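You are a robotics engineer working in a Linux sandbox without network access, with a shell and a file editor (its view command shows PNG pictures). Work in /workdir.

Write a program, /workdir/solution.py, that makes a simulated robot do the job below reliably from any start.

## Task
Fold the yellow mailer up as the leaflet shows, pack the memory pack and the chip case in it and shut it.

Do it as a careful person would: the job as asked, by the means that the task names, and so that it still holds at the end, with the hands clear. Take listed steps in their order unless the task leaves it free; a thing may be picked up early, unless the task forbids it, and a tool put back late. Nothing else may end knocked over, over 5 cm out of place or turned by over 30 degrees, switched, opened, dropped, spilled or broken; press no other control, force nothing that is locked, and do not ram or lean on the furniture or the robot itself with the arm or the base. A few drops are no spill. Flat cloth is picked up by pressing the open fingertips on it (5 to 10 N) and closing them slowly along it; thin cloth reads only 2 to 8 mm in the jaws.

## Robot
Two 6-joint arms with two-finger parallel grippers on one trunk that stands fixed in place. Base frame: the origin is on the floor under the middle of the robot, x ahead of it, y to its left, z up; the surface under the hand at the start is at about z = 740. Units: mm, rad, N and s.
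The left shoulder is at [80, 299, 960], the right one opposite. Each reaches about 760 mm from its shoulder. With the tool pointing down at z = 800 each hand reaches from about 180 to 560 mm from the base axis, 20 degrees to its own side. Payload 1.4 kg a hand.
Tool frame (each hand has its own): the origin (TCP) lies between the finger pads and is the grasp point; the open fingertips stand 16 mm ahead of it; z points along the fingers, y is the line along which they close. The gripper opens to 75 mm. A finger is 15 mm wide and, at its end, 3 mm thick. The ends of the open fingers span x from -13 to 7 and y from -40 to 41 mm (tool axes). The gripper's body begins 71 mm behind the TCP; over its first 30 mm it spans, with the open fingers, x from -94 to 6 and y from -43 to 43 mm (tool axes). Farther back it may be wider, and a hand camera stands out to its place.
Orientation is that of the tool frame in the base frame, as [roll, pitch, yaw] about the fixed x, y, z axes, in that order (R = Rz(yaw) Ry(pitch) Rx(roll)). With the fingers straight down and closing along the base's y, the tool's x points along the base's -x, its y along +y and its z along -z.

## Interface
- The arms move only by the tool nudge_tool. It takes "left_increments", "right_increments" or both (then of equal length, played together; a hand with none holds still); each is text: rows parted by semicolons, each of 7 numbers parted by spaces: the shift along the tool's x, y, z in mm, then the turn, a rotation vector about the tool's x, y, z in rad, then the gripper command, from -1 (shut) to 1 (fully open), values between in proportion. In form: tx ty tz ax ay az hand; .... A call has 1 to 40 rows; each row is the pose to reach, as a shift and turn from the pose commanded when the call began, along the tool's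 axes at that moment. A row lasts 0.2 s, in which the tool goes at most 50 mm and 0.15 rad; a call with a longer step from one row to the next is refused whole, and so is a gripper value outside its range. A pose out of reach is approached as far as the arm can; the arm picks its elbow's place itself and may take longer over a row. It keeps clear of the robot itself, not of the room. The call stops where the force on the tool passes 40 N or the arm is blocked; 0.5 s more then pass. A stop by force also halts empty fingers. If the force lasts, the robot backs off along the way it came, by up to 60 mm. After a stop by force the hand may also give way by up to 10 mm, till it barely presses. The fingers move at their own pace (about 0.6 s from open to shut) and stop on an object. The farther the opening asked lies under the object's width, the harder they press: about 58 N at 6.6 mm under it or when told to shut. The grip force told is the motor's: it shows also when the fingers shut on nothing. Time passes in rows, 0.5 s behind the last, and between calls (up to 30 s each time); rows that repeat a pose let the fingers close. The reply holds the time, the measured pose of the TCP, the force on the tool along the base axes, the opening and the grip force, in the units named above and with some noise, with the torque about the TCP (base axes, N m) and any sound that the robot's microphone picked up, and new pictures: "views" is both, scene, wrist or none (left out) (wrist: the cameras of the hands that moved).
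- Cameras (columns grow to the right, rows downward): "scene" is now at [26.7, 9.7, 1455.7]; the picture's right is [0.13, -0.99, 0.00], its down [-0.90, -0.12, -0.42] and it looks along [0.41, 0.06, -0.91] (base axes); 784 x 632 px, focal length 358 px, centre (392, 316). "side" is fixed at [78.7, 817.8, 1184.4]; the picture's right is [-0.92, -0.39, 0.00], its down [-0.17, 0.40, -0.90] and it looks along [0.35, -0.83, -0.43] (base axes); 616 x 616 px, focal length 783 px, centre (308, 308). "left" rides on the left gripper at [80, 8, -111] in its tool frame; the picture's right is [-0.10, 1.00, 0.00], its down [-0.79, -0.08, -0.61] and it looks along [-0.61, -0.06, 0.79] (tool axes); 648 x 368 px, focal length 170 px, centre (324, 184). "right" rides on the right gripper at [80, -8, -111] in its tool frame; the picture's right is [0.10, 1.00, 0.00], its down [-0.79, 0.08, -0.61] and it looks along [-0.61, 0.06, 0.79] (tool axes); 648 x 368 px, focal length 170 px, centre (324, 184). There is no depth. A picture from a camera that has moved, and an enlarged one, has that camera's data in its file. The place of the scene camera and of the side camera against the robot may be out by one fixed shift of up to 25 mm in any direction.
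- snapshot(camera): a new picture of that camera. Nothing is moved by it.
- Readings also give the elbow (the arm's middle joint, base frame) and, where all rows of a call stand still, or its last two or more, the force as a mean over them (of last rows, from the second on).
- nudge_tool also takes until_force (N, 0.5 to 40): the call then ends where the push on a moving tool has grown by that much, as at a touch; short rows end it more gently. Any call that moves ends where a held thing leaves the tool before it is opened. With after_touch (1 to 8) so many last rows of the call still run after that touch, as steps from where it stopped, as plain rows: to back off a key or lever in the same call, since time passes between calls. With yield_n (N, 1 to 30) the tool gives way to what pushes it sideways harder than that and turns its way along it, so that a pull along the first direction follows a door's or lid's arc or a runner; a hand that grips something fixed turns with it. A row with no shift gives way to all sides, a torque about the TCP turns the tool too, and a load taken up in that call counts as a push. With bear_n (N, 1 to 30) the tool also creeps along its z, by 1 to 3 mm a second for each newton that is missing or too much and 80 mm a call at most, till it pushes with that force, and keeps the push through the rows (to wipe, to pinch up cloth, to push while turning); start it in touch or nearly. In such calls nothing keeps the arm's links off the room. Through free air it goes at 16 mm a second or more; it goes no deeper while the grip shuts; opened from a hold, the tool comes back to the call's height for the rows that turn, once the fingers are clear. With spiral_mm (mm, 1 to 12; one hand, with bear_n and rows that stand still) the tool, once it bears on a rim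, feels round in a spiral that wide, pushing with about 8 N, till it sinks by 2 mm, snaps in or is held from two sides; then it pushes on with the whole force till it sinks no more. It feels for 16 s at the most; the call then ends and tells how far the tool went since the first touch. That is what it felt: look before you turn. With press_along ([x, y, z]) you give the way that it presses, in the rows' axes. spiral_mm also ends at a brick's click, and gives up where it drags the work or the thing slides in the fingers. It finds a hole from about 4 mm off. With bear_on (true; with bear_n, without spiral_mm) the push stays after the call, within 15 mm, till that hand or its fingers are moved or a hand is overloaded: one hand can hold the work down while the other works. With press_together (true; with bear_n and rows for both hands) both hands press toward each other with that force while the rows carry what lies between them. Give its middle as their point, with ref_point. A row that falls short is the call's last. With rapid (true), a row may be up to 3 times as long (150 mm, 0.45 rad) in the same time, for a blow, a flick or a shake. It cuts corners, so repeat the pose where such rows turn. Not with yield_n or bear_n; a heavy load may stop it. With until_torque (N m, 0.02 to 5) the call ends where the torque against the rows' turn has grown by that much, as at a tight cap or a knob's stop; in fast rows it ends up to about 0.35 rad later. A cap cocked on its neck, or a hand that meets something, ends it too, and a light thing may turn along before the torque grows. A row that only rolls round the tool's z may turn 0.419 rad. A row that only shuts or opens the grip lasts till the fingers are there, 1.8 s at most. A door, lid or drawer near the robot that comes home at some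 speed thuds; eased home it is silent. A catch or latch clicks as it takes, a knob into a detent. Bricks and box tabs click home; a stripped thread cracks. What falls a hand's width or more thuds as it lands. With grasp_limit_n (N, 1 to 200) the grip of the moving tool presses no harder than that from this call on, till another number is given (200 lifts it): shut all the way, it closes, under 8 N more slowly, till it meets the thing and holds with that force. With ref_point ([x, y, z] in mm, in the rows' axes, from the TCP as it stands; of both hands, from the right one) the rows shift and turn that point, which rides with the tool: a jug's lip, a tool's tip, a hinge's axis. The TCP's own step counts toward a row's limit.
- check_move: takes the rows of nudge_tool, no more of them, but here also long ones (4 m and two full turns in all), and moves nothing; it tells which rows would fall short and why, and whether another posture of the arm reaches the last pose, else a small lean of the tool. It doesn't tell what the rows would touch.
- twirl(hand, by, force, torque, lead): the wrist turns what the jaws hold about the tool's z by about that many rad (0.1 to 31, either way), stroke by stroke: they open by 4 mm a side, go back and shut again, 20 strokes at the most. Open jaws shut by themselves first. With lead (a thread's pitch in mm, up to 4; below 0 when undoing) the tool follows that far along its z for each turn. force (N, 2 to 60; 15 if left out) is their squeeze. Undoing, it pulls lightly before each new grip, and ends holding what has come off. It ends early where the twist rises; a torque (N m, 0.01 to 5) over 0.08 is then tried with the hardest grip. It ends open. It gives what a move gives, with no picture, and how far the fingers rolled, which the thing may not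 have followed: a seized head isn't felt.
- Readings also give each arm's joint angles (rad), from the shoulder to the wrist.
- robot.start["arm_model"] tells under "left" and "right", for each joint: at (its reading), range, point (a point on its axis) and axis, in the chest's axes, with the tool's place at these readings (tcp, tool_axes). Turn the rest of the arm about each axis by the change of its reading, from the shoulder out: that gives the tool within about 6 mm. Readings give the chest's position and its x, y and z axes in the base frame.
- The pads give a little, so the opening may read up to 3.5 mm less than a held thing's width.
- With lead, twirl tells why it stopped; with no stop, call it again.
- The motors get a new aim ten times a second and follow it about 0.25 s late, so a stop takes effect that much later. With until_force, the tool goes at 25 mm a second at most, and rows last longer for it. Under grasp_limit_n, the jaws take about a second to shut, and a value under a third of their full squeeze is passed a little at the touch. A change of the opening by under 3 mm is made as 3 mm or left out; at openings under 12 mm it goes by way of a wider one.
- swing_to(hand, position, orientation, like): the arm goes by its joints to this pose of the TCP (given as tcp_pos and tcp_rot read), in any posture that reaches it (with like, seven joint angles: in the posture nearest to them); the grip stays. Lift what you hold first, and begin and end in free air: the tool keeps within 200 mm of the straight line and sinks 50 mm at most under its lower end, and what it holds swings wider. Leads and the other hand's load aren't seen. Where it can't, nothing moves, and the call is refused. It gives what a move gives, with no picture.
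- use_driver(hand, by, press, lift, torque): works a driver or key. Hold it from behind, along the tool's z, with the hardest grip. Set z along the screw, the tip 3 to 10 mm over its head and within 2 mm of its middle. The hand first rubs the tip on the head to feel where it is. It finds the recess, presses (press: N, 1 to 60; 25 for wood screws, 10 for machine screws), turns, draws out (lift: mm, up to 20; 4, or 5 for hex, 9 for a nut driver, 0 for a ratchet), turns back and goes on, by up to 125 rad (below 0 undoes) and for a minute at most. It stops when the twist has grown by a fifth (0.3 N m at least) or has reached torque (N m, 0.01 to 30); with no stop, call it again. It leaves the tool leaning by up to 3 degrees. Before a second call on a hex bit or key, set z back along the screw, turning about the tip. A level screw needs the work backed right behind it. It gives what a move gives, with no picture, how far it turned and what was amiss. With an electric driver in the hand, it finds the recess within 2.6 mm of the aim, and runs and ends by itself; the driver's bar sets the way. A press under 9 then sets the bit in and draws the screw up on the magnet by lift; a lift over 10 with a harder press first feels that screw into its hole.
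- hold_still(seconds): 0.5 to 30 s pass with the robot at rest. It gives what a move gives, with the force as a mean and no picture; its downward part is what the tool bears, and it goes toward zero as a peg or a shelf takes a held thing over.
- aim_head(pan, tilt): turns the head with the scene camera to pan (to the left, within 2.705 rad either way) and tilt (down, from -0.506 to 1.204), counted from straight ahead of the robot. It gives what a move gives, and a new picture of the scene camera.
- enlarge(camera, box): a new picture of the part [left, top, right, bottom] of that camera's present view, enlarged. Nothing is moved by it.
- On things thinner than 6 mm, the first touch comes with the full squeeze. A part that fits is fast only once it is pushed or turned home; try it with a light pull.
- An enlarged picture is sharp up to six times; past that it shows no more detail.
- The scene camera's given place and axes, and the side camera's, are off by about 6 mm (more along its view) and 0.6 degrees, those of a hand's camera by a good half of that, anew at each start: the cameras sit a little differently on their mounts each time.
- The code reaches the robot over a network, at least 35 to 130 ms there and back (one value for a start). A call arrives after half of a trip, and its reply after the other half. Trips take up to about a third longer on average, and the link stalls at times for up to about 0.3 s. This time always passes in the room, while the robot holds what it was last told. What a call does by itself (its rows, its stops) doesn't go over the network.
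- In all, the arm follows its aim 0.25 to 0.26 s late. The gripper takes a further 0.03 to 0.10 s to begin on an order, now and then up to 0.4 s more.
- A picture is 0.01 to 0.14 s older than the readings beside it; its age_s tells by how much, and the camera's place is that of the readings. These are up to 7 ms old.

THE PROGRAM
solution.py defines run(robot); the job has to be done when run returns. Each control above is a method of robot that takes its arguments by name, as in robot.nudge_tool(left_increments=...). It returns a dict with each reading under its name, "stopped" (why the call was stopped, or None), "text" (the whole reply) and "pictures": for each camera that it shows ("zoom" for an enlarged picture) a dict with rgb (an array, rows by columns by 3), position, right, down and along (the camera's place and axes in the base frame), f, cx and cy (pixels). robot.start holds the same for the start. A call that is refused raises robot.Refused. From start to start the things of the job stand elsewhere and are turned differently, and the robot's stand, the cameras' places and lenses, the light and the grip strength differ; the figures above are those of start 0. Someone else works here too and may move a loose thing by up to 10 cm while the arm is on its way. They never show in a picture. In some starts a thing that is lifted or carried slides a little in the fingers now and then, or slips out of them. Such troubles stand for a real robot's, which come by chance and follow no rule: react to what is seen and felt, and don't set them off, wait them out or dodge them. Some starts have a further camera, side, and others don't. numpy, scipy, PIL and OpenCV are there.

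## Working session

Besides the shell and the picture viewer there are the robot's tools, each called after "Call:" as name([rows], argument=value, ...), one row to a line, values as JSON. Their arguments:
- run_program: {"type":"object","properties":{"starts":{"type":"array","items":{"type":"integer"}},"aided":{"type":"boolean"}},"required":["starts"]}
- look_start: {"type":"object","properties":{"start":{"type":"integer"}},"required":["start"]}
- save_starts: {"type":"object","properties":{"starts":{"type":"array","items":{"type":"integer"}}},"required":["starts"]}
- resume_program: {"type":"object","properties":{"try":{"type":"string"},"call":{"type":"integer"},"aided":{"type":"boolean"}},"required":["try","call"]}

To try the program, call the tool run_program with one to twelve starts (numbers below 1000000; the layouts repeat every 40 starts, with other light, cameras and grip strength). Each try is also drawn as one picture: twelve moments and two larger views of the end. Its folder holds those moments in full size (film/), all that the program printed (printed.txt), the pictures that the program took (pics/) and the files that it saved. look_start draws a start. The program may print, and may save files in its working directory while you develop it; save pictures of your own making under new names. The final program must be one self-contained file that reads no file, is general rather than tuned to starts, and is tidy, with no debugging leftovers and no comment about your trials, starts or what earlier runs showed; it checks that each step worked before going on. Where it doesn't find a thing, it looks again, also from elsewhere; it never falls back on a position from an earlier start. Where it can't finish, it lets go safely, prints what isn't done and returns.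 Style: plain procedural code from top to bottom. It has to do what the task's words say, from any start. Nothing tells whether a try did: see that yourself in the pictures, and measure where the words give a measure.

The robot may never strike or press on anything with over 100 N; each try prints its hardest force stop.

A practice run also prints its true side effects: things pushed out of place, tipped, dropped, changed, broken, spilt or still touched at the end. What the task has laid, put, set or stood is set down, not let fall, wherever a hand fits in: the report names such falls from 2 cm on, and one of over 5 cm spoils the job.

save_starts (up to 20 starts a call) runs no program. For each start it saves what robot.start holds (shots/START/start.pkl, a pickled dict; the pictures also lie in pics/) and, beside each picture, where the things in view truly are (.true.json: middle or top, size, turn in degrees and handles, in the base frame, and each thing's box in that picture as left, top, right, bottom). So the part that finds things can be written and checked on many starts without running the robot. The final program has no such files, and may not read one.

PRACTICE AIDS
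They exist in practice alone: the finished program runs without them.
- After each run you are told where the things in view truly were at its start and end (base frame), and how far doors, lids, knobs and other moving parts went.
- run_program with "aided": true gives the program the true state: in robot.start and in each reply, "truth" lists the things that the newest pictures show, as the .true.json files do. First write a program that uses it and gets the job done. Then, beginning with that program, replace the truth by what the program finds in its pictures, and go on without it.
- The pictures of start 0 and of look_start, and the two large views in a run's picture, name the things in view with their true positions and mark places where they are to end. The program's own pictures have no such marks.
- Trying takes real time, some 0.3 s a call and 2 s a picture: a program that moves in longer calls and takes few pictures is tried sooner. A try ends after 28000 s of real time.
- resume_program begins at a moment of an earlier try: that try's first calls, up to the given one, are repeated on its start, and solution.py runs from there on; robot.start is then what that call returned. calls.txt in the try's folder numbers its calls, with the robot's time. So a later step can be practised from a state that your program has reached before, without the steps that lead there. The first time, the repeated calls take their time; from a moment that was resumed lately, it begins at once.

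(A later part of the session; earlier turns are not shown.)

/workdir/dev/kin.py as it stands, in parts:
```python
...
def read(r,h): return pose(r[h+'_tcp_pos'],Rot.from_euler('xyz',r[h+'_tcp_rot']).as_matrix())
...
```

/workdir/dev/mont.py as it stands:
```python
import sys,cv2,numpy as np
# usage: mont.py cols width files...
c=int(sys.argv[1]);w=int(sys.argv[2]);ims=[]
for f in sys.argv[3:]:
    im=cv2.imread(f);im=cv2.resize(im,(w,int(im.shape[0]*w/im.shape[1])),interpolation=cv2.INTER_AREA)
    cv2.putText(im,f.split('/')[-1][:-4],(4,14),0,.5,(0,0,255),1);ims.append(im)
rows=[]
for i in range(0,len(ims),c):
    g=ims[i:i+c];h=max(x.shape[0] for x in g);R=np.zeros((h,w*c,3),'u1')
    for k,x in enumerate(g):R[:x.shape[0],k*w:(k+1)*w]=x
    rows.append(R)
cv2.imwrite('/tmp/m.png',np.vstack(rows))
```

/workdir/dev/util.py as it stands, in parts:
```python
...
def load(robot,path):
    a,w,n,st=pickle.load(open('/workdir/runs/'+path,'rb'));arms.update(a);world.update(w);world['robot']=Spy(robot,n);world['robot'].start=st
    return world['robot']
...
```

```bash
cd /workdir && cat dev/b_cal.py dev/util.py dev/build.sh dev/x1.py dev/x2.py
```

```text
# ---------------------------------------------------------------- pictures

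OUTLINE = [  # free edges of the flat blank's right half, card on the left of each run
    [(10, -110.3), (87.5, -110.3)],
    [(87.5, -108.3), (109.5, -106.6), (134.4, -92.3), (134.4, -58.6), (130.3, -54.5)],
    [(134, -52.9), (149.8, -52.9)], [(149.8, -49), (212.9, -45.8), (212.9, -10.5)],
    [(212.9, 10.5), (212.9, 45.8), (149.8, 49)], [(149.8, 52.9), (134, 52.9)],
    [(130.3, 54.5), (134.4, 58.6), (134.4, 92.3), (109.5, 106.6), (87.5, 108.3)],
    [(80, 112.8), (87.9, 114.1), (97.1, 118.1), (107.5, 126.2), (118, 138), (129, 154.5), (129, 185.4), (80, 202.9)],
    [(74.7, 210.4), (74.7, 240.6), (72.6, 250.2), (63.9, 259.3), (53.7, 262.2), (0, 262.2)],
    [(81.6, -10.8), (81.6, 10.8), (86.2, 10.8), (86.2, -10.8), (81.6, -10.8)]]


def reported_camera(picture):
    axes = np.c_[picture["right"], picture["down"], picture["along"]]
    return pose(picture["position"], Rotation.from_matrix(axes).as_matrix())


def project(picture, to_camera, points):
    p = carry(to_camera, points)
    return p[..., :2] / np.maximum(p[..., 2:], 1) * picture["f"] + [picture["cx"] - 0.5, picture["cy"] - 0.5]


def sample(image, pixels, outside=np.nan):
    return map_coordinates(image, [pixels[..., 1], pixels[..., 0]], order=1, cval=outside)


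def yellowness(rgb):
    rgb = rgb.astype(np.float32)
    return np.minimum(rgb[..., 0], 1.2 * rgb[..., 1]) - rgb[..., 2]


def outline_points():
    points, tangents = [], []
    for run_ in OUTLINE:
        for a, b in zip(np.array(run_), np.array(run_[1:])):
            count = max(1, int(np.linalg.norm(b - a) / 4))
            for side in (1, -1):
                for t in (np.arange(count) + 0.5) / count:
                    points.append([*((a + t * (b - a)) * [side, 1]), CARD / 2])
                    tangents.append([*(unit(b - a) * [1, side]), 0])
    return np.array(points), np.array(tangents)


def search_blank(picture, camera):
    """The flat blank's rough pose: its shape is tried at every place and turn on the table."""
    step, half = 5.0, 60
    xs, ys = np.arange(-150, 1000, step), np.arange(-650, 650, step)
    grid = np.stack(np.broadcast_arrays(xs[:, None], ys, TABLE_Z + CARD), -1)
    rgb = picture["rgb"]
    level = yellowness(rgb) / (rgb.max(2) + 20.0)
    score = np.clip((level - 0.3) * 8, -1, 1) * (rgb.max(2) > 70)
    table = sample(score, project(picture, inverse(camera), grid), 0).astype(np.float32)
    edge = np.vstack(OUTLINE[:-1])
    edge = np.vstack([edge, edge[::-1] * [-1, 1]])
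    best = (-np.inf, None)
    for yaw in np.radians(np.arange(0, 360, 4)):
        shape = np.zeros((2 * half + 1, 2 * half + 1), np.uint8)
        corners = edge @ spin([0, 0, yaw])[:2, :2].T / step + half
        cv2.fillPoly(shape, [np.round(corners[:, ::-1]).astype(np.int32)], 1)
        kernel = 2.0 * shape - cv2.dilate(shape, np.ones((9, 9), np.uint8))
        _, value, _, (j, i) = cv2.minMaxLoc(cv2.matchTemplate(table, kernel.astype(np.float32), cv2.TM_CCORR))
        best = max(best, (value, flat_pose(xs[i + half], ys[j + half], yaw)), key=lambda item: item[0])
    return best[1]


def fit_blank(picture, to_camera, reaches):
    """Refine the flat blank's pose in the camera's frame on its outline; None if it does not fit."""
    points, tangents = outline_points()
    yellow = cv2.GaussianBlur(yellowness(picture["rgb"]), (0, 0), 0.7)
    light = picture["rgb"].max(2).astype(np.float32)
    for reach in reaches:
        pixels = project(picture, to_camera, points)
        along = project(picture, to_camera, points + 0.1 * tangents) - pixels
        normals = along[:, ::-1] * [-1, 1] / (np.linalg.norm(along, axis=1)[:, None] + 1e-9)
        offsets = np.arange(-reach - 1, reach + 1.01, 0.5)
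        profile = sample(yellow, pixels[:, None] + offsets[:, None] * normals[:, None])
        good = np.isfinite(profile).all(1)
        drop, offsets = np.nan_to_num(profile[:, :-4] - profile[:, 4:]), offsets[2:-2]
        best = np.argmax(drop * (1 - 0.5 * (offsets / reach) ** 2), 1)
        peak = drop[np.arange(len(drop)), best]
        weight = np.clip(drop - 0.6 * peak[:, None], 0, None) * (np.abs(offsets - offsets[best, None]) < 2.1)
        found = pixels + normals * ((weight * offsets).sum(1) / (weight.sum(1) + 1e-9))[:, None]
        good &= (peak > 20) & (sample(light, found + 6 * normals, 0) > 60)
        if good.sum() < 80:
            return None

        def misfit(x):
            moved = project(picture, to_camera @ twist(x), points[good])
            return np.r_[((moved - found[good]) * normals[good]).sum(1), x[3:] * 3 * reach]

        fit = least_squares(misfit, np.zeros(6), loss="cauchy", f_scale=reach / 6, x_scale=[1] * 3 + [0.01] * 3)
        to_camera = to_camera @ twist(fit.x)
    return to_camera if np.mean(np.abs(fit.fun) < 0.5) > 0.7 else None


def zoom_on(camera_name, picture, to_camera, points, margin):
    """An enlarged picture of these points."""
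    pixels = project(picture, to_camera, points)
    size = np.array(picture["rgb"].shape[1::-1])
    low, high = pixels.min(0) - margin, pixels.max(0) + margin
    half = size / 2 * np.clip(np.max((high - low) / size), 1 / 6, 1)
    middle = np.clip((low + high) / 2, half, size - half)
    box = [int(x) for x in np.r_[middle - half, middle + half]]
    return world["robot"].enlarge(camera=camera_name, box=box)["pictures"]["zoom"]


def snapshot(camera_name):
    return world["robot"].snapshot(camera=camera_name)["pictures"][camera_name]


# ---------------------------------------------------------------- calibration

def calibrate_mount(hand):
    """Find how the hand's camera sits, from the two open fingertips in its picture."""
    arm = arms[hand]
    tips = np.array([[4.8, -39.45, 0], [4.8, 39.45, 0]])
    to_camera = inverse(arm["mount"])
    picture = zoom_on(hand, world["robot"].start["pictures"][hand], to_camera, tips, 20)
    light = cv2.GaussianBlur(picture["rgb"].max(2).astype(np.float32), (0, 0), 1)
    x, y = np.meshgrid(np.arange(-13, 11, 0.1), np.arange(-11, 11, 0.1), indexing="ij")
    seen = []
    for nominal in tips:
        patch = sample(light, project(picture, to_camera, nominal + np.stack([x, y, 0 * x], -1)), 255)
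        dark, bright = np.percentile(patch, 3), np.median(patch[-30:])
        _, parts = cv2.connectedComponents((patch < dark + np.clip(0.35 * (bright - dark), 18, 45)).astype(np.uint8))
        if bright - dark < 40 or not parts[0].any():
            return False
        finger = parts == np.bincount(parts[0][parts[0] > 0]).argmax()
        if finger[-1].any():
            return False
        end = x[finger].max()
        seen.append(nominal + [end, y[finger & (x > end - 1.5)].mean(), 0])
    eye = arm["mount"][:3, 3]
    scale = np.linalg.norm(tips[1] - tips[0]) / np.linalg.norm(seen[1] - seen[0])
    shift = tips.mean(0) - (eye + scale * (np.mean(seen, 0) - eye))
    if np.linalg.norm(shift) > 13:
        return False
    arm["mount"] = pose(shift) @ arm["mount"]
    return True


def fit_arm(arm):
    """Fit the arm's joint offsets and its base and tool errors to what its camera has seen."""
    spread = np.r_[[0.06] * 6, [20] * 3, [0.01] * 3, [8] * 3, [0.01] * 3]

    def model(y):
        x = y * spread
        return dict(offsets=x[:6], base=twist(x[6:12]), tool=TIP @ twist(x[12:]))

    def misfit(y):
        trial = {**arm, **model(y)}
        errors = [gap(T, tip_at(trial, q)) * [1, 1, 1, 150, 150, 150] for q, T in arm["sightings"]]
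        return np.concatenate(errors + [0.6 * y])

    fit = least_squares(misfit, np.zeros(18), loss="soft_l1", f_scale=1.5)
    arm.update(model(fit.x))
    return fit.fun[:-18].reshape(-1, 6)


def sight_blank(hand):
    """Measure the hand's true pose against the flat blank and add it to the arm's calibration."""
    arm = arms[hand]
    picture = snapshot(hand)
    camera = tip(hand) @ arm["mount"]
    to_camera = None
    if arm["sightings"]:
        to_camera = fit_blank(picture, inverse(camera) @ world["box"], (14, 10, 6, 4, 3, 2))
    if to_camera is None:
        to_camera = fit_blank(picture, inverse(camera) @ search_blank(picture, camera), (25, 18, 12, 8, 4, 3, 2))
    if to_camera is None:
        return False
    arm["sightings"].append((arm["q"], world["box"] @ inverse(to_camera) @ inverse(arm["mount"])))
    arm["misfit"] = fit_arm(arm)
    return True
# dev-only helpers: exec'd after the library parts
import pickle,os,sys,time
np.set_printoptions(precision=1,suppress=True,linewidth=200)
def hold(p,z,x):
    z=unit(z);x=unit(np.asarray(x,float)-z*(z@np.asarray(x,float)));return pose(p,np.c_[x,np.cross(z,x),z])
def lean(deg,az):
    "finger direction when the hand leans deg toward azimuth az (box frame: 0 = +u, 90 = back)"
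    a,b=np.radians([deg,az]);return -np.array([np.sin(a)*np.cos(b),np.sin(a)*np.sin(b),np.cos(a)])
def azi(az): return np.array([np.cos(np.radians(az)),np.sin(np.radians(az)),0])
class Spy:
    def __init__(s,r,n=0): s.r=r;s.n=n;s.start=r.start;s.Refused=r.Refused;s.last=None;s.truth={}
    def __getattr__(s,k):
        f=getattr(s.r,k)
        def g(**kw):
            o=f(**kw);s.n+=1;s.last=o
            for t in o.get('truth',[]): s.truth[t['name'].replace('yellow mailer','').strip()]=t
            if k=='nudge_tool':
                s.move=o
                ex=[l for l in o['text'].split('\n') if not l.startswith(('clock','left_','right_','left joints','right joints','chest','head'))]
                if ex: print('   call',s.n,ex)
            return o
        return g
def save(name):
    R=world['robot'];w={k:v for k,v in world.items() if k!='robot'}
    pickle.dump((arms,w,R.n,{k:v for k,v in R.start.items()}),open(f'ck_{name}.pkl','wb'));print('checkpoint',name,'call',R.n)
def load(robot,path):
    a,w,n,st=pickle.load(open('/workdir/runs/'+path,'rb'));arms.update(a);world.update(w);world['robot']=Spy(robot,n);world['robot'].start=st
    return world['robot']
def report(*hs):
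    for h in hs:
        a=arms[h];B=inverse(world['box']);m=world['robot'].move
        print('   ',h,'goal',(B@tip_at(a,a['goal']))[:3,3],'is',(B@tip(h))[:3,3],'F',B[:3,:3]@m[h+'_contact_force'],'gap',a['gap'])
def truth(cam='side',zoom=True,show=None,size=170):
    R=world['robot'];R.truth={}
    if zoom:
        p=R.start['pictures'][cam] if cam=='side' else world['scene']
        c=world['box'][:3,3]+[20,0,50];zoom_on(cam,p,inverse(reported_camera(p)),c+size*np.array([[1,0,0],[-1,0,0],[0,1,0],[0,-1,0],[0,0,.6]]),0)
    else: R.snapshot(camera=cam)
    sh=lambda n:''.join(w[0] for w in n.split()) if n!='lid' else n
    t=R.truth.get('')
    print('  T%d'%R.n,(t['centre'],t['yaw'],t['tilt']) if t else '',' '.join('%s=%g'%(sh(n),t['now']) for n,t in sorted(R.truth.items()) if 'now' in t and abs(t['now'])>.4))
def mirror(T): return np.diag([-1.,1,1,1])@T@np.diag([1.,-1,1,1])
def hand_pts(hand,gapmm):
    "spheres in the fingertip frame"
    s=1 if hand=='left' else -1;S=[]
    for sg in(1,-1):
        for z,x0,th in[(-1.5,-4,3),(-8,-10,3.5),(-16,-19,4.5),(-26,-28,5.5),(-36,-37,8),(-46,-47,12),(-56,-58,15),(-66,-88,18),(-75,-88,19)]:
            for x in np.linspace(x0,5.5-th/2,max(2,int((5-x0)/8)+1)): S.append((x,sg*(gapmm/2+th/2),z,th/2))
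    for x in np.linspace(-78,-4,5):
        for y in(-33,-11,11,33): S.append((x,y,-97,12))
    S+=[(-44,0,-125,30),(-44,0,-150,30),(-85,0,-125,14),(88,8*s,-137,18)]+[(x,5*s,-145,7) for x in(0,20,40,60)]
    return np.array(S,float)
def spheres(hand,q,gapmm=None):
    a=arms[hand];T=np.eye(4);P=[];A=[]
    for ax,pt,an in zip(a['axes'],a['points'],q-a['at']):
        P.append(carry(T,pt));A.append(T[:3,:3]@ax);T=T@about(pt,ax,an)
    T=T@a['tcp']@TIP
    h=hand_pts(hand,(a['grip']+1)*37.5 if gapmm is None else gapmm);S=[(*p,r) for p,r in zip(carry(T,h[:,:3]),h[:,3])]
    W=P[4]-A[4]*((P[4]-P[3])@A[4]);o=unit(P[4]-W)
    S+=[(*(W+o*55),33),(*(W+o*68),28),(*W,32),(*(W+T[:3,2]*30),30),(*P[3],38),(*((P[3]+W)/2),33)]
    S+=[(*(P[3]+(P[2]-P[3])*t+[0,0,35*t]),36) for t in np.linspace(.15,1,7)]
    return np.array(S)
def clearance(ql,qr,gl=None,gr=None):
    a=spheres('left',ql,gl);b=spheres('right',qr,gr)
    return (np.linalg.norm(a[:,None,:3]-b[None,:,:3],axis=2)-a[:,None,3]-b[None,:,3]).min()
def base_clear(h,q):
    s=spheres(h,q);d=np.maximum(np.c_[s[:,0]-BASE[0],s[:,2]-BASE[1],BASE[2]-s[:,2]],0);return (np.linalg.norm(d,axis=1)-s[:,3]).min()
BASE=(153,837,795)
#!/bin/bash
# build.sh script.py : library parts + dev helpers + script -> solution.py
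cd /workdir; cat dev/[a-h]_*.py dev/util.py $1 > solution.py; python3 -m py_compile solution.py
def run(robot):
    robot=Spy(robot);set_up_arms(robot)
    D=np.diag([-1.,1,-1])
    swing(left=pose([300,420,930],D),right=pose([300,-420,930],D))
    r=robot.aim_head(pan=0,tilt=1.1);p=r['pictures']['scene'];world['scene']=p;C=reported_camera(p)
    M=search_blank(p,C)
    z=zoom_on('scene',p,inverse(C)@M,outline_points()[0],15)
    T=fit_blank(z,inverse(C)@M,(25,18,12,8,4,3,2));M=C@T
    sys.path.insert(0,'/workdir/dev');import vis0
    world['box']=B=vis0.truepose(list(robot.truth.values()));print(B[:3,3],np.degrees(yaw_of(B)))
    world['scene camera']=B@inverse(T)
    P=[([120,-20,130],0,0,-90),([130,20,90],25,0,-30),([120,-40,70],35,-70,-90),([100,60,110],20,-45,0),([150,-60,70],40,0,-90),([110,120,100],30,-60,-120),([150,0,60],40,-70,0),([100,0,120],15,0,-140),([100,0,70],45,-30,-30)]
    for i,(p,ln,az,cam) in enumerate(P):
        T=hold(p,lean(ln,az),azi(cam))
        swing(right=B@T,left=B@mirror(T))
        if i==0: print([calibrate_mount(h) for h in HANDS],[arms[h]['mount'][:3,3] for h in HANDS])
        if i>5: report(*HANDS);settle(*HANDS);report(*HANDS)
        else: robot.hold_still(seconds=.5);take_readings(robot.last)
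        for h in HANDS:
            pre=tip(h);ok=sight_blank(h)
            if ok: d=gap(arms[h]['sightings'][-1][1],pre);print(i,h,'predict err',d[:3],np.degrees(d[3:]),clearance(arms['left']['q'],arms['right']['q']))
            else: print(i,h,'FAILED')
    for h in HANDS: print(np.sqrt((arms[h]['misfit']**2).mean(0)),np.degrees(arms[h]['offsets']))
    T=hold([120,-20,100],lean(15,0),azi(-90))
    swing(right=B@T,left=B@mirror(T),grips=dict(left=SHUT,right=SHUT))
    save('cal')
    for h,f in(('left',mirror),('right',lambda T:T)):
        for u in(60,250):
            move(**{h:[B@f(hold([u,0,40],lean(0,0),azi(-90))),B@f(hold([u,0,10],lean(0,0),azi(-90)))]})
            for z in(4,0,-4,-8,-12):
                move(30,**{h:[B@f(hold([u,0,z],lean(0,0),azi(-90)))]});report(h)
            move(**{h:[B@f(hold([u,0,40],lean(0,0),azi(-90)))]})
        move(**{h:[B@f(hold([200,0,60],lean(0,0),azi(-90)))]})
def run(robot):
    robot=load(robot,'008_start25/ck_cal.pkl');B=world['box']
    L=lambda p:B@hold(p,lean(20,180),azi(-90))
    move(left=[L([-65,0,40]),L([-65,0,5])]);move(30,left=[L([-65,0,-10])]);report('left')
    R=lambda v,z,ln=10:B@hold([45,v,z],lean(ln,-90),azi(0))
    move(right=[R(-122,60),R(-122,8)]);report('right')
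    move(30,right=[R(-122,-3)]);report('right')
    move(20,right=[R(-110,-2)]);report('right');truth()
    move(20,right=[R(-109,4)]);report('right');truth()
    move(20,right=[R(-106,10)]);report('right');truth()
    def arc(a,r=45,off=5): a=np.radians(a);return R(-51.5-r*np.cos(a)-off*np.sin(a),r*np.sin(a)-off*np.cos(a))
    move(40,right=[arc(a) for a in(25,35,45)]);report('right');truth()
    move(40,right=[arc(a) for a in(35,20,10)]);report('right');truth()
    move(40,right=[arc(a) for a in(25,45,60,75,90)]);report('right');truth()
    move(40,right=[arc(a) for a in(75,60,45,30)]);report('right');truth()
    robot.hold_still(seconds=10);truth()
    move(40,right=[arc(a) for a in(45,60,75,90,105,120)]);report('right');truth()
    move(40,right=[arc(a) for a in(105,90,75,60,45)]);report('right');truth()
    robot.hold_still(seconds=20);truth()
    save('a')
```

```bash
cd /workdir && cat dev/a_base.py dev/vis0.py; ls runs
```

```text
import cv2
import numpy as np
from scipy.ndimage import map_coordinates
from scipy.optimize import least_squares
from scipy.spatial.transform import Rotation

# ---------------------------------------------------------------- geometry

HANDS = ("left", "right")
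TABLE_Z = 740.0
CARD = 2.8
OPEN, SHUT = 1.0, -1.0

arms = {}    # per hand: kinematics, calibration and the state of its command
world = {}   # the robot, the scene camera's correction and what is known of the mailer


class Trouble(Exception):
    """A step did not work and cannot be mended."""


def unit(v):
    return np.asarray(v, float) / np.linalg.norm(v)


def pose(position, rotation=np.eye(3)):
    T = np.eye(4)
    T[:3, :3] = rotation
    T[:3, 3] = position
    return T


def spin(rotvec):
    return cv2.Rodrigues(np.asarray(rotvec, float))[0]


def rotvec(rotation):
    return Rotation.from_matrix(rotation).as_rotvec()


def twist(x):
    return pose(x[:3], spin(x[3:6]))


def about(point, axis, angle):
    R = spin(np.asarray(axis, float) * angle)
    return pose(point - R @ point, R)


def flat_pose(x, y, yaw):
    return twist([x, y, TABLE_Z + CARD / 2, 0, 0, yaw])


def yaw_of(T):
    return np.arctan2(T[1, 0], T[0, 0])


def inverse(T):
    return pose(-T[:3, :3].T @ T[:3, 3], T[:3, :3].T)


def carry(T, points):
    return np.asarray(points, float) @ T[:3, :3].T + T[:3, 3]


def gap(A, B):
    """The shift and turn that lead from B to A."""
    return np.r_[A[:3, 3] - B[:3, 3], rotvec(A[:3, :3] @ B[:3, :3].T)]


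def blend(A, B, t):
    d = gap(B, A) * t
    return pose(A[:3, 3] + d[:3], spin(d[3:]) @ A[:3, :3])


# ---------------------------------------------------------------- arms
# A hand's pose is that of its fingertips' end, with the tool's axes.

JOINTS = [0, 1, 3, 4, 5, 6]
TIP = pose([0.5, 0, 16])
# Joint friction: a joint moves only while its command leads it by this much (rad).
FRICTION = np.array([7.0, 24.5, 15.0, 13.0, 14.0, 14.0]) / 1000
SAG = np.array([0.0, -3.5, -2.5, 0.0, 0.0, 0.0]) / 1000


def joint_chain(arm, q):
    """The TCP's pose at these joint angles, and its Jacobian."""
    T = np.eye(4)
    axes, points = [], []
    for axis, point, angle in zip(arm["axes"], arm["points"], q - arm["at"]):
        axes.append(T[:3, :3] @ axis)
        points.append(carry(T, point))
        T = T @ about(point, axis, angle)
    T = T @ arm["tcp"]
    return T, np.vstack([np.cross(axes, T[:3, 3] - points).T, np.transpose(axes)])


def solve_chain(arm, T, q):
    """Joint angles near q that put the TCP at T, or None."""
    weight = np.array([1, 1, 1, 300, 300, 300])
    for _ in range(60):
        now, jacobian = joint_chain(arm, q)
        error = gap(T, now) * weight
        if np.abs(error).max() < 0.02:
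            return q
        jacobian = jacobian * weight[:, None]
        step = np.linalg.solve(jacobian.T @ jacobian + 4 * np.eye(6), jacobian.T @ error)
        q = q + step * min(1, 0.3 / np.abs(step).max())
    return None


def tip_at(arm, q):
    """Where the fingertips truly are at these joint readings."""
    return arm["base"] @ joint_chain(arm, q + arm["offsets"])[0] @ arm["tool"]


def joints_for(arm, T, q):
    """The joint readings near q at which the fingertips truly are at T, or None out of reach."""
    q = solve_chain(arm, inverse(arm["base"]) @ T @ inverse(arm["tool"]), q + arm["offsets"])
    if q is None:
        return None
    q = q - arm["offsets"]
    if np.any(q < arm["range"][:, 0] + 0.04) or np.any(q > arm["range"][:, 1] - 0.04) or q[2] < 0.3:
        return None
    return q


def tip(hand):
    return tip_at(arms[hand], arms[hand]["q"])


def take_readings(reply):
    for hand, arm in arms.items():
        if hand + "_tcp_pos" in reply:
            read = pose(reply[hand + "_tcp_pos"], Rotation.from_euler("xyz", reply[hand + "_tcp_rot"]).as_matrix())
            rough = np.array(reply[hand + "_joint angles"])[JOINTS]
            q = solve_chain(arm, read, rough)
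            arm.update(q=rough if q is None else q, gap=reply[hand + "_finger_gap"])
    return reply


def set_up_arms(robot):
    start = robot.start
    world["robot"] = robot
    chest = pose(start["chest position"], Rotation.from_matrix(np.transpose(start["chest axes"])).as_matrix())
    for hand, side in zip(HANDS, (1, -1)):
        model = start["arm_model"][hand]
        camera_axes = [[-0.098 * side, -0.787, -0.609], [0.995, -0.077 * side, -0.06 * side], [0, -0.612, 0.791]]
        arms[hand] = dict(
            axes=np.array([chest[:3, :3] @ unit(model["axis"][j]) for j in JOINTS]),
            points=carry(chest, model["point"])[JOINTS],
            at=np.array(model["at"])[JOINTS],
            range=np.array(model["range"])[JOINTS],
            tcp=chest @ pose(model["tcp"], Rotation.from_matrix(np.transpose(model["tool_axes"])).as_matrix()),
            mount=inverse(TIP) @ pose([80.4, 7.8 * side, -111], Rotation.from_matrix(camera_axes).as_matrix()),
            base=np.eye(4), offsets=np.zeros(6), tool=TIP, sightings=[],
            slack=np.zeros(6), trim=np.zeros(6), grip=OPEN)
    take_readings(start)
    for arm in arms.values():
        arm.update(goal=arm["q"], command=arm["q"])


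def play(paths, grips={}, rest=1):
    """Run joint paths (per hand, one entry a row), leading each joint by its friction."""
    count = max(len(path) for path in paths.values()) + rest
    commands = {}
    for hand, path in paths.items():
        arm = arms[hand]
        arm["grip"] = grips.get(hand, arm["grip"])
        commands[hand] = [arm["command"]]
        for q in list(path) + [path[-1]] * (count - len(path)):
            arm["slack"] = np.clip(arm["slack"] + (q - arm["goal"]) / 0.002, -1, 1)
            arm["goal"] = q
            commands[hand].append(q + SAG + arm["trim"] + FRICTION * arm["slack"])
    rows = []
    for i in range(count):
        steps = [gap(*[joint_chain(arms[hand], q)[0] for q in c[i:i + 2]]) for hand, c in commands.items()]
        parts = int(max(max(np.linalg.norm(d[:3]) / 46, np.linalg.norm(d[3:]) / 0.14) for d in steps)) + 1
        for k in range(1, parts + 1):
            rows.append({hand: c[i] + (c[i + 1] - c[i]) * k / parts for hand, c in commands.items()})
    while rows:
        texts, taken = {hand: [] for hand in paths}, 0
        for row in rows[:40]:
            moves = {hand: inverse(joint_chain(arms[hand], arms[hand]["command"])[0]) @ joint_chain(arms[hand], q)[0]
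                     for hand, q in row.items()}
            if any(np.linalg.norm(rotvec(T[:3, :3])) > 2.4 for T in moves.values()):
                break
            for hand, T in moves.items():
                texts[hand].append(" ".join("%.5f" % x for x in (*T[:3, 3], *rotvec(T[:3, :3]), arms[hand]["grip"])))
            taken += 1
        reply = take_readings(world["robot"].nudge_tool(
            **{hand + "_increments": ";".join(text) for hand, text in texts.items()}))
        for hand, q in rows[taken - 1].items():
            arms[hand]["command"] = q
        rows = rows[taken:]
        world["heard"] = world.get("heard", "") + str(reply.get("sound", ""))
        if reply["stopped"] or "out of reach" in reply["text"]:
            for hand in paths:
                arms[hand].update(goal=arms[hand]["q"], command=arms[hand]["q"], slack=np.zeros(6), trim=np.zeros(6))
            raise Trouble("the arm was stopped: %s" % reply["stopped"])
    return reply


def straight(hand, poses, speed):
    """The joint path that takes the fingertips straight through these poses at this speed (mm/s)."""
    arm = arms[hand]
    q, path = arm["goal"], []
    last = tip_at(arm, q)
    for T in poses:
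        d = gap(T, last)
        count = int(max(np.linalg.norm(d[:3]), 150 * np.linalg.norm(d[3:])) / (0.2 * speed)) + 1
        for i in range(1, count + 1):
            q = joints_for(arm, blend(last, T, i / count), q)
            if q is None:
                raise Trouble("the %s hand cannot reach %s" % (hand, np.round(T[:3, 3])))
            path.append(q)
        last = T
    return path


def move(speed=120, grips={}, **poses):
    """Move one hand or both, each through its list of poses."""
    return play({hand: straight(hand, way, speed) for hand, way in poses.items()}, grips)


def swing(grips={}, **poses):
    """Move one hand or both to a pose by the joints; for free air only."""
    paths = {}
    for hand, T in poses.items():
        arm = arms[hand]
        q = joints_for(arm, T, np.array([0.3, 0.6, 1.5, 0.8, 1.57, 0.0]))
        if q is None:
            raise Trouble("the %s hand cannot reach %s" % (hand, np.round(T[:3, 3])))
        count = int(np.max(np.abs(q - arm["goal"]) / [0.08, 0.08, 0.1, 0.12, 0.12, 0.12])) + 2
        paths[hand] = np.linspace(arm["goal"], q, count + 1)[1:]
    return play(paths, grips)


def settle(*hands, within=0.8):
    """Bring hands that are in free air exactly to where they were sent."""
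    for _ in range(4):
        off = [h for h in hands if np.linalg.norm(gap(tip_at(arms[h], arms[h]["goal"]), tip(h))[:3]) > within]
        if not off:
            return
        for hand in off:
            arm = arms[hand]
            error = arm["goal"] - arm["q"]
            back = (error * arm["slack"] < 0.001) & (np.abs(error) > 0.0015)
            arm["trim"] = np.where(back, 0.5 * error, arm["trim"] + error)
            arm["slack"] = np.where(back, 0.85 * np.sign(error), arm["slack"])
        play({hand: [arms[hand]["goal"]] for hand in off})


def grip(**grips):
    return play({hand: [arms[hand]["goal"]] for hand in grips}, grips, rest=3)
from kin import *
import cv2
from scipy.optimize import least_squares
from scipy.ndimage import map_coordinates
HALF=[(10,-110.3),(87.5,-110.3),None,(87.5,-108.3),(109.5,-106.6),(134.4,-92.3),(134.4,-58.6),(130.3,-54.5),None,(134,-52.9),(149.8,-52.9),None,(149.8,-49),(212.9,-45.8),(212.9,-10.5),None,(212.9,10.5),(212.9,45.8),(149.8,49),None,(149.8,52.9),(134,52.9),None,(130.3,54.5),(134.4,58.6),(134.4,92.3),(109.5,106.6),(87.5,108.3),None,(80,112.8),(87.9,114.1),(97.1,118.1),(107.5,126.2),(118,138),(129,154.5),(129,185.4),(80,202.9),None,(74.7,210.4),(74.7,240.6),(72.6,250.2),(63.9,259.3),(53.7,262.2),(0,262.2),None,(81.6,-10.8),(81.6,10.8),(86.2,10.8),(86.2,-10.8),(81.6,-10.8)]
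def outline():
    P=[];N=[]
    for a,b in zip(HALF,HALF[1:]):
        if a and b:
            a=np.array(a);b=np.array(b);L=np.linalg.norm(b-a);n=max(1,int(L/4));t=((np.arange(n)+.5)/n)[:,None];d=(b-a)/L
            for s in(1,-1):
                P.append(np.c_[(a+t*(b-a))*[s,1],np.full(n,1.4)]);N.append(np.tile([d[1]*s,-d[0],0],(n,1)))
    return np.vstack(P),np.vstack(N)
def campose(p): return pose(p['position'],Rot.from_matrix(np.c_[p['right'],p['down'],p['along']]).as_matrix())
def inv(T): return pose(-T[:3,:3].T@T[:3,3],T[:3,:3].T)
def ex(x): return pose(x[:3],Rot.from_rotvec(x[3:6]).as_matrix())
def proj(p,T,P):
    Q=P@T[:3,:3].T+T[:3,3];z=np.maximum(Q[:,2:],1)
    return Q[:,:2]/z*p['f']+[p['cx']-.5,p['cy']-.5]
def yel(p):
    im=p['rgb'].astype('f4');Y=np.minimum(im[...,0],im[...,1]*1.2)-im[...,2]
    return cv2.GaussianBlur(Y,(0,0),.7),im.max(2)
def match(p,Y,V,T,P,N,rg):
    c=proj(p,T,P);t=proj(p,T,P+np.cross(N,[0,0,1])*.1)-c;n=t[:,::-1]*[1,-1];n/=np.linalg.norm(n,axis=1)[:,None]+1e-9;n*=np.sign(np.sum(n*(proj(p,T,P+N*.1)-c),1))[:,None]
    s=np.arange(-rg-1,rg+1.01,.5);q=c[:,None]+s[None,:,None]*n[:,None]
    v=map_coordinates(Y,[q[...,1],q[...,0]],order=1,cval=np.nan);g=v[:,:-4]-v[:,4:];s=s[2:-2]
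    ok=np.isfinite(g).all(1);g=np.nan_to_num(g);k=(g*(1-.5*(s/rg)**2)).argmax(1);gm=g[np.arange(len(g)),k];ok&=gm>20
    w=np.clip(g-.6*gm[:,None],0,None)*(abs(s-s[k][:,None])<2.1);d=(w*s).sum(1)/(w.sum(1)+1e-9)
    o=c+d[:,None]*n;out=o+n*6
    ok&=map_coordinates(V,[out[:,1],out[:,0]],order=1)>70
    return o,n,ok
def pnp(p,T,rgs=(30,20,12,8,4,3,2)):
    P,N=outline();Y,V=yel(p)
    for rg in rgs:
        o,n,ok=match(p,Y,V,T,P,N,rg)
        f=lambda x:np.r_[np.sum((proj(p,ex(x)@T,P[ok])-o[ok])*n[ok],1),x[:3]*rg/30]
        r=least_squares(f,np.zeros(6),loss='cauchy',f_scale=rg/6,x_scale=[1,1,1,.01,.01,.01]);T=ex(r.x)@T
    return T,ok.sum(),np.median(abs(r.fun)),np.sqrt(np.diag(np.linalg.inv(r.jac.T@r.jac)))*.3
def truepose(things):
    L={'left inner wall':(-185.3,0),'right inner wall':(185.3,0),'left outer wall':(-120.5,0),'right outer wall':(120.5,0),'left wall top':(-153.4,0),'right wall top':(153.4,0),'front wall':(0,-80.9),'back wall':(0,81),'left front ear':(-110,-79.7),'right front ear':(110,-79.7),'left back ear':(-110,79.7),'right back ear':(110,79.7),'':(0,0)}
    A=[];B=[]
    for t in things:
        n=t['name'][14:]
        if t['name'].startswith('yellow') and n in L:A.append(complex(*L[n]));B.append(complex(*t['centre'][:2]))
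    A=np.array(A);B=np.array(B);r=np.sum((B-B.mean())*np.conj(A-A.mean()));r/=abs(r);c=B.mean()-r*A.mean()
    return ex([c.real,c.imag,741.4,0,0,np.angle(r)])
003_start3
004_start3
005_start3
006_start14
006_start25
006_start3
007_start25
008_start25
009_start25
```

View /workdir/start0/pics/000_scene.png

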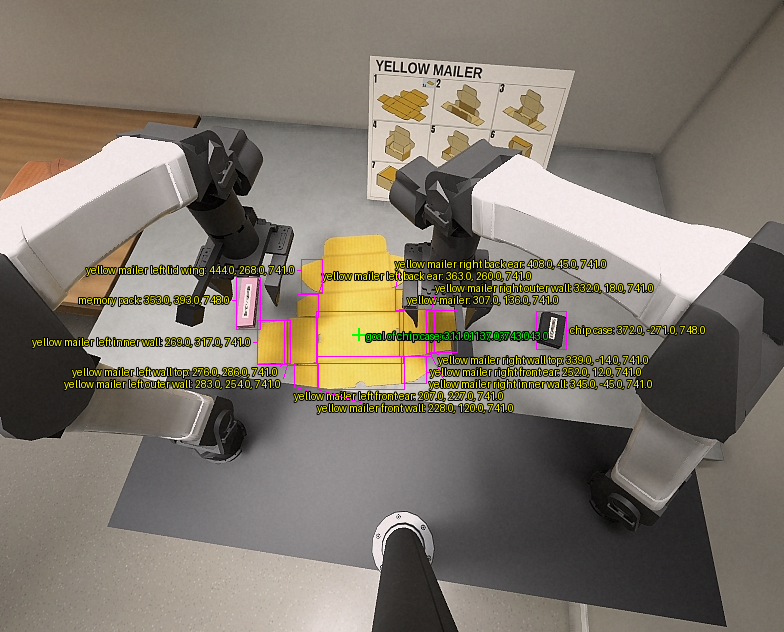

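View /workdir/start0/pics/000_side.png

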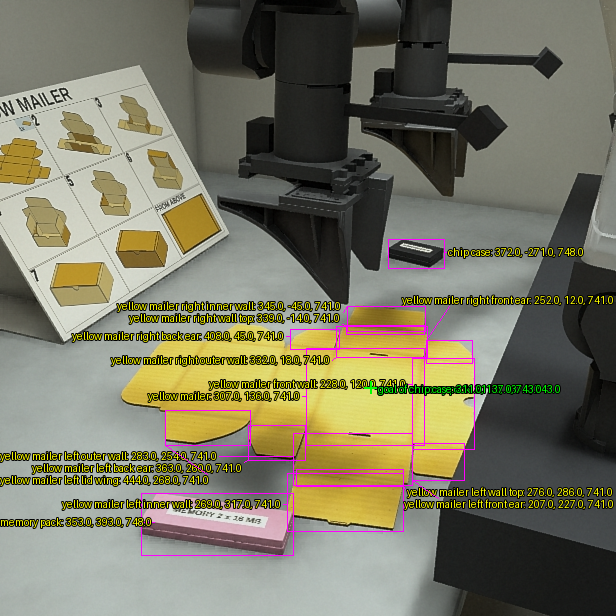

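```bash
cd /workdir && cat > /tmp/l.py <<'E'
import json,glob,numpy as np
for s in range(40):
    T={}
    for f in glob.glob(f'shots/{s}/pics/*.true.json'):
        j=json.load(open(f))
        for t in (j if isinstance(j,list) else j.get('things',j)):
            T[t['name']]=t
    m=T['yellow mailer'];side=bool(glob.glob(f'shots/{s}/pics/*side.png'))
    g=lambda n:(T[n]['centre'][:2],T[n]['yaw']) if n in T else None
    print(s,m['centre'][:2],m['yaw'],'side' if side else '-',g('memory pack'),g('chip case'),[ (n,T[n].get('centre')) for n in T if not n.startswith(('yellow','memory','chip'))])
E
python3 /tmp/l.py
```

```text
0 [307.0, 136.0] -78.0 side ([353.0, 393.0], -169.0) ([372.0, -271.0], -11.0) []
1 [452.0, -25.0] -105.0 side ([460.0, 288.0], -105.0) ([495.0, -321.0], -20.0) []
2 [308.0, 12.0] -97.0 side ([394.0, 338.0], 75.0) ([396.0, -326.0], 35.0) []
3 [456.0, -36.0] -83.0 side ([476.0, 263.0], 97.0) ([499.0, -374.0], 36.0) []
4 [399.0, -60.0] -147.0 side ([374.0, 265.0], 71.0) ([356.0, -342.0], 12.0) []
5 [485.0, 36.0] -97.0 side ([525.0, 397.0], 123.0) ([456.0, -262.0], 20.0) []
6 [474.0, 45.0] -85.0 side ([464.0, 347.0], 24.0) ([543.0, -303.0], -2.0) []
7 [480.0, -106.0] -93.0 side ([490.0, 266.0], -39.0) ([469.0, -394.0], 9.0) []
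8 [483.0, -49.0] -41.0 side ([510.0, 353.0], 15.0) ([490.0, -289.0], -29.0) []
9 [370.0, 122.0] -20.0 side ([339.0, 468.0], 114.0) ([363.0, -183.0], 24.0) []
10 [461.0, 134.0] -105.0 side ([483.0, 416.0], 131.0) ([545.0, -285.0], 33.0) []
11 [406.0, 34.0] -41.0 side ([431.0, 364.0], 36.0) ([380.0, -243.0], -17.0) []
12 [407.0, 9.0] -60.0 side ([459.0, 304.0], -25.0) ([418.0, -345.0], 40.0) []
13 [433.0, -126.0] -94.0 side ([420.0, 244.0], 52.0) ([498.0, -434.0], -22.0) []
14 [349.0, 57.0] -70.0 side ([398.0, 359.0], 29.0) ([363.0, -221.0], -4.0) []
15 [303.0, -55.0] -108.0 side ([362.0, 272.0], -43.0) ([440.0, -395.0], 1.0) []
16 [468.0, 71.0] -113.0 side ([440.0, 361.0], 160.0) ([532.0, -294.0], 12.0) []
17 [456.0, -45.0] -84.0 side ([561.0, 355.0], 13.0) ([529.0, -325.0], 18.0) []
18 [376.0, 72.0] -61.0 side ([333.0, 352.0], -134.0) ([390.0, -273.0], 21.0) []
19 [461.0, -6.0] -136.0 side ([377.0, 345.0], 116.0) ([467.0, -308.0], 4.0) []
20 [488.0, -157.0] -56.0 side ([450.0, 270.0], 15.0) ([481.0, -391.0], 30.0) []
21 [374.0, 102.0] -52.0 side ([344.0, 418.0], -29.0) ([378.0, -225.0], 2.0) []
22 [442.0, 57.0] -95.0 side ([493.0, 360.0], -93.0) ([474.0, -277.0], 13.0) []
23 [489.0, 24.0] -88.0 side ([475.0, 361.0], -170.0) ([508.0, -269.0], -2.0) []
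24 [408.0, -35.0] -71.0 side ([465.0, 350.0], 112.0) ([400.0, -305.0], -8.0) []
25 [339.0, -38.0] -89.0 side ([383.0, 314.0], 81.0) ([333.0, -324.0], 4.0) []
26 [327.0, 150.0] -109.0 side ([334.0, 447.0], 77.0) ([373.0, -185.0], -8.0) []
27 [357.0, 89.0] -107.0 side ([404.0, 425.0], -83.0) ([474.0, -203.0], 35.0) []
28 [391.0, 20.0] -77.0 side ([348.0, 392.0], -86.0) ([412.0, -278.0], -31.0) []
29 [355.0, 158.0] -106.0 side ([277.0, 406.0], 27.0) ([331.0, -278.0], 4.0) []
30 [411.0, 12.0] -91.0 side ([436.0, 406.0], -146.0) ([517.0, -214.0], 15.0) []
31 [380.0, 116.0] -77.0 side ([376.0, 422.0], -43.0) ([448.0, -167.0], -14.0) []
32 [401.0, 95.0] -83.0 side ([462.0, 417.0], 127.0) ([384.0, -287.0], 24.0) []
33 [363.0, -30.0] -109.0 side ([406.0, 349.0], -95.0) ([316.0, -295.0], 4.0) []
34 [385.0, 20.0] -72.0 side ([459.0, 361.0], -173.0) ([434.0, -336.0], 37.0) []
35 [319.0, 119.0] 2.0 side ([313.0, 421.0], -164.0) ([383.0, -229.0], 6.0) []
36 [277.0, 6.0] -79.0 side ([386.0, 400.0], 76.0) ([394.0, -257.0], 27.0) []
37 [312.0, -5.0] -109.0 side ([439.0, 298.0], 53.0) ([354.0, -337.0], -24.0) []
38 [509.0, 21.0] -127.0 side ([450.0, 403.0], 27.0) ([537.0, -248.0], -22.0) []
39 [494.0, 147.0] -81.0 side ([452.0, 458.0], 111.0) ([470.0, -182.0], 14.0) []
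```

```bash
cd /workdir && python3 - <<'E'
a=open('dev/x1.py').read();a=a[:a.index("    for h,f in(('left',mirror)")]
b=open('dev/x2.py').read().split('\n',2)[2]
open('dev/x3.py','w').write(a+b.replace("ln=10","ln=0"))
E
bash dev/build.sh dev/x3.py
```

```text
(no output)
```

Call:
run_program(starts=[30], aided=true)

```text
start 30: the program ran to its end; ended at 131 s after 78 calls; force stops 0; side effects: mailer is still touched; picture: runs/010_start30/film.png
truly, at the start (base frame, mm): yellow mailer middle [411.0, 12.0, 741.0], turned -91.0 degrees; memory pack middle [436.0, 406.0, 748.0], turned -146.0 degrees; yellow mailer inside top [415.0, 12.0, 743.0], turned -91.0 degrees; chip case middle [517.0, -214.0, 748.0], turned 15.0 degrees; yellow mailer right inner wall middle [408.0, -173.0, 741.0], turned to -0.0 degrees (shut 90.0, open 0.0); yellow mailer right wall top middle [408.0, -141.0, 741.0], turned to -0.0 degrees (shut 90.0, open 0.0); yellow mailer left inner wall middle [414.0, 198.0, 741.0], turned to -0.0 degrees (shut 90.0, open 0.0); yellow mailer right outer wall middle [409.0, -108.0, 741.0], turned to -0.0 degrees (shut 90.0, open 0.0); yellow mailer right front ear middle [330.0, -96.0, 741.0], turned to -0.0 degrees (shut 90.0, open 0.0)
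truly, at the end (base frame, mm): yellow mailer middle [411.0, 11.0, 741.0], turned -91.0 degrees; memory pack middle [436.0, 406.0, 748.0], turned -146.0 degrees; yellow mailer inside top [415.0, 11.0, 743.0], turned -91.0 degrees; chip case middle [517.0, -214.0, 748.0], turned 15.0 degrees; yellow mailer left outer wall middle [413.0, 132.0, 741.0], turned to 0.0 degrees (shut 90.0, open 0.0); yellow mailer right front ear middle [330.0, -98.0, 742.0], turned to -0.0 degrees (shut 90.0, open 0.0); yellow mailer front wall middle [330.0, 12.0, 742.0], turned to 0.0 degrees (shut 90.0, open 0.0); yellow mailer left wall top middle [413.0, 164.0, 742.0], turned to -0.0 degrees (shut 90.0, open 0.0); yellow mailer left back ear middle [492.0, 120.0, 742.0], turned to 0.0 degrees (shut 90.0, open 0.0); yellow mailer left front ear middle [333.0, 122.0, 742.0], turned to 0.0 degrees (shut 90.0, open 0.0); yellow mailer back wall middle [492.0, 10.0, 741.0], turned to 0.0 degrees (shut 90.0, open 0.0); yellow mailer left inner wall middle [413.0, 196.0, 742.0], turned to -0.0 degrees (shut 90.0, open 0.0); yellow mailer right outer wall middle [409.0, -109.0, 741.0], turned to -0.0 degrees (shut 90.0, open 0.0); yellow mailer right wall top middle [409.0, -142.0, 742.0], turned to -0.0 degrees (shut 90.0, open 0.0); yellow mailer left lid wing middle [573.0, 110.0, 741.0], turned to 0.0 degrees (shut 90.0, open 0.0); yellow mailer right inner wall middle [408.0, -174.0, 742.0], turned to -0.0 degrees (shut 90.0, open 0.0)
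truly, parts that move: yellow mailer right inner wall turns from 90 (shut) to 0 (open) degrees: -0 at the start, -0 to -0 on the way, -0 at the end; yellow mailer right wall top turns from 90 (shut) to 0 (open) degrees: -0 at the start, -0 to -0 on the way, -0 at the end; yellow mailer left inner wall turns from 90 (shut) to 0 (open) degrees: -0 at the start, -0 to -0 on the way, -0 at the end; yellow mailer right outer wall turns from 90 (shut) to 0 (open) degrees: -0 at the start, -0 to -0 on the way, -0 at the end; yellow mailer right front ear turns from 90 (shut) to 0 (open) degrees: -0 at the start, -0 to -0 on the way, -0 at the end; yellow mailer left wall top turns from 90 (shut) to 0 (open) degrees: -0 at the start, -0 to -0 on the way, -0 at the end; yellow mailer left front ear turns from 90 (shut) to 0 (open) degrees: -0 at the start, -0 to -0 on the way, 0 at the end; yellow mailer left outer wall turns from 90 (shut) to 0 (open) degrees: -0 at the start, -0 to -0 on the way, 0 at the end
ight goal [100.   0. 120.] is [100.    1.2 120.8] F [ 2.  -8.3 -0.1] gap 75.0
    left goal [-100.   -0.  120.] is [-99.7   2.1 120.9] F [ 1.5  1.6 -2.1] gap 75.0
    right goal [100.   0. 120.] is [100.6  -0.4 120.5] F [-2.6  3.6 -1.7] gap 75.0
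7 left predict err [-1.2 -1.  -0. ] [ 0.2 -0.  -0.2] 113.31346316303632
7 right predict err [-0.4  1.6 -0. ] [-0.3  0.   0.1] 113.31346316303632
    left goal [-100.   -0.   70.] is [-100.3    1.8   73.1] F [ 0.8  5.6 -1.7] gap 75.0
    right goal [100.  -0.  70.] is [102.5  -1.5  69.6] F [-1.2  6.3 -3.2] gap 75.0
    left goal [-100.   -0.   70.] is [-100.6    0.3   69.8] F [ 1.5 -0.2  3.3] gap 75.0
    right goal [100.  -0.  70.] is [101.5   1.1  70.1] F [ 1.3 -6.5  0.9] gap 75.0
8 left predict err [-0.  -0.9 -0.6] [-0.  -0.  -0.2] 121.56729035810028
8 right predict err [0.3 0.3 0.2] [-0.  -0.1  0.1] 121.56729035810028
[0.8 0.6 0.4 0.3 0.3 0.4] [-0.5 -0.3  0.9 -3.9 -1.1  1.3]
[0.5 0.5 0.4 0.4 0.4 0.3] [-0.2 -1.   1.   3.7 -1.3 -0.9]
checkpoint cal call 52
    left goal [-65.  -0. -10.] is [-64.6   1.1   2.3] F [-2.6  0.2  8.3] gap 0.0
    right goal [  45. -122.    8.] is [  47.1 -122.1    9.5] F [-0.3  0.6  2.4] gap 0.0
    right goal [  45. -122.   -3.] is [  46.  -121.3   -1. ] F [-0.2  0.4  3.3] gap 0.0
    right goal [  45. -110.   -2.] is [  44.9 -107.4    0.6] F [ 5.3 -4.4  1.3] gap 0.0
  T58 ([411.0, 12.0, 741.0], -91.0, 0) 
    right goal [  45. -109.    4.] is [  46.1 -107.4    5.8] F [-1.3 -1.  -3.8] gap 0.0
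  T60 ([411.0, 12.0, 741.0], -91.0, 0) 
    right goal [  45. -106.   10.] is [  45.8 -104.9   10.4] F [-0.2 -0.6 -3.4] gap 0.0
  T62 ([411.0, 12.0, 741.0], -91.0, 0) 
    right goal [ 45.  -86.9  28.3] is [ 47.4 -85.7  29.3] F [-0.7 -1.5 -3.7] gap 0.0
  T64 ([411.0, 12.0, 741.0], -91.0, 0) 
    right goal [ 45.  -96.7   2.9] is [ 47.4 -95.5   4.8] F [0.3 1.1 3.4] gap 0.0
  T66 ([411.0, 12.0, 741.0], -91.0, 0) 
    right goal [ 45.  -56.5  45. ] is [ 45.1 -55.2  47.5] F [ 5.4 -6.6  1.2] gap 0.0
  T68 ([411.0, 12.0, 741.0], -91.0, 0) 
    right goal [ 45.  -93.   18.2] is [ 49.6 -93.4  17.2] F [0.6 1.2 2.5] gap 0.0
  T70 ([411.0, 12.0, 741.0], -91.0, 0) 
  T72 ([411.0, 12.0, 741.0], -91.0, 0) 
    right goal [ 45.  -33.3  41.5] is [ 45.4 -32.7  43.7] F [ 6.2 -6.7  1. ] gap 0.0
  T74 ([411.0, 11.0, 741.0], -91.0, 0) 
    right goal [ 45.  -86.9  28.3] is [ 48.2 -86.1  29.3] F [-6.8  5.3 -2.1] gap 0.0
  T76 ([411.0, 11.0, 741.0], -91.0, 0) 
  T78 ([411.0, 11.0, 741.0], -91.0, 0) 
checkpoint a call 78
```

```bash
cd /workdir && ls runs/010_start30/pics | tail -30; cat runs/010_start30/calls.txt | tail -28 | cut -c1-200
```

```text
051_left.json
051_left.png
052_right.json
052_right.png
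059_left.json
059_left.png
060_right.json
060_right.png
069_zoom.json
069_zoom.png
071_zoom.json
071_zoom.png
074_zoom.json
074_zoom.png
076_zoom.json
076_zoom.png
078_zoom.json
078_zoom.png
081_zoom.json
081_zoom.png
083_zoom.json
083_zoom.png
086_zoom.json
086_zoom.png
088_zoom.json
088_zoom.png
091_zoom.json
091_zoom.png
094_zoom.json
094_zoom.png
51 67.0 s snapshot
52 70.8 s nudge_tool
53 72.9 s nudge_tool
54 74.3 s nudge_tool
55 79.7 s nudge_tool
56 80.8 s nudge_tool
57 82.4 s nudge_tool
58 82.4 s enlarge
59 83.6 s nudge_tool
60 83.6 s enlarge
61 84.8 s nudge_tool
62 84.9 s enlarge
63 86.4 s nudge_tool
64 86.5 s enlarge
65 88.1 s nudge_tool
66 88.1 s enlarge
67 90.9 s nudge_tool
68 91.0 s enlarge
69 93.3 s nudge_tool
70 93.4 s enlarge
71 104.0 s hold_still
72 104.0 s enlarge
73 107.2 s nudge_tool
74 107.2 s enlarge
75 110.0 s nudge_tool
76 110.1 s enlarge
77 130.7 s hold_still
78 130.7 s enlarge
```

```bash
cd /workdir/runs/010_start30/pics && python3 /workdir/dev/mont.py 2 616 069_zoom.png 071_zoom.png
```

```text
(no output)
```

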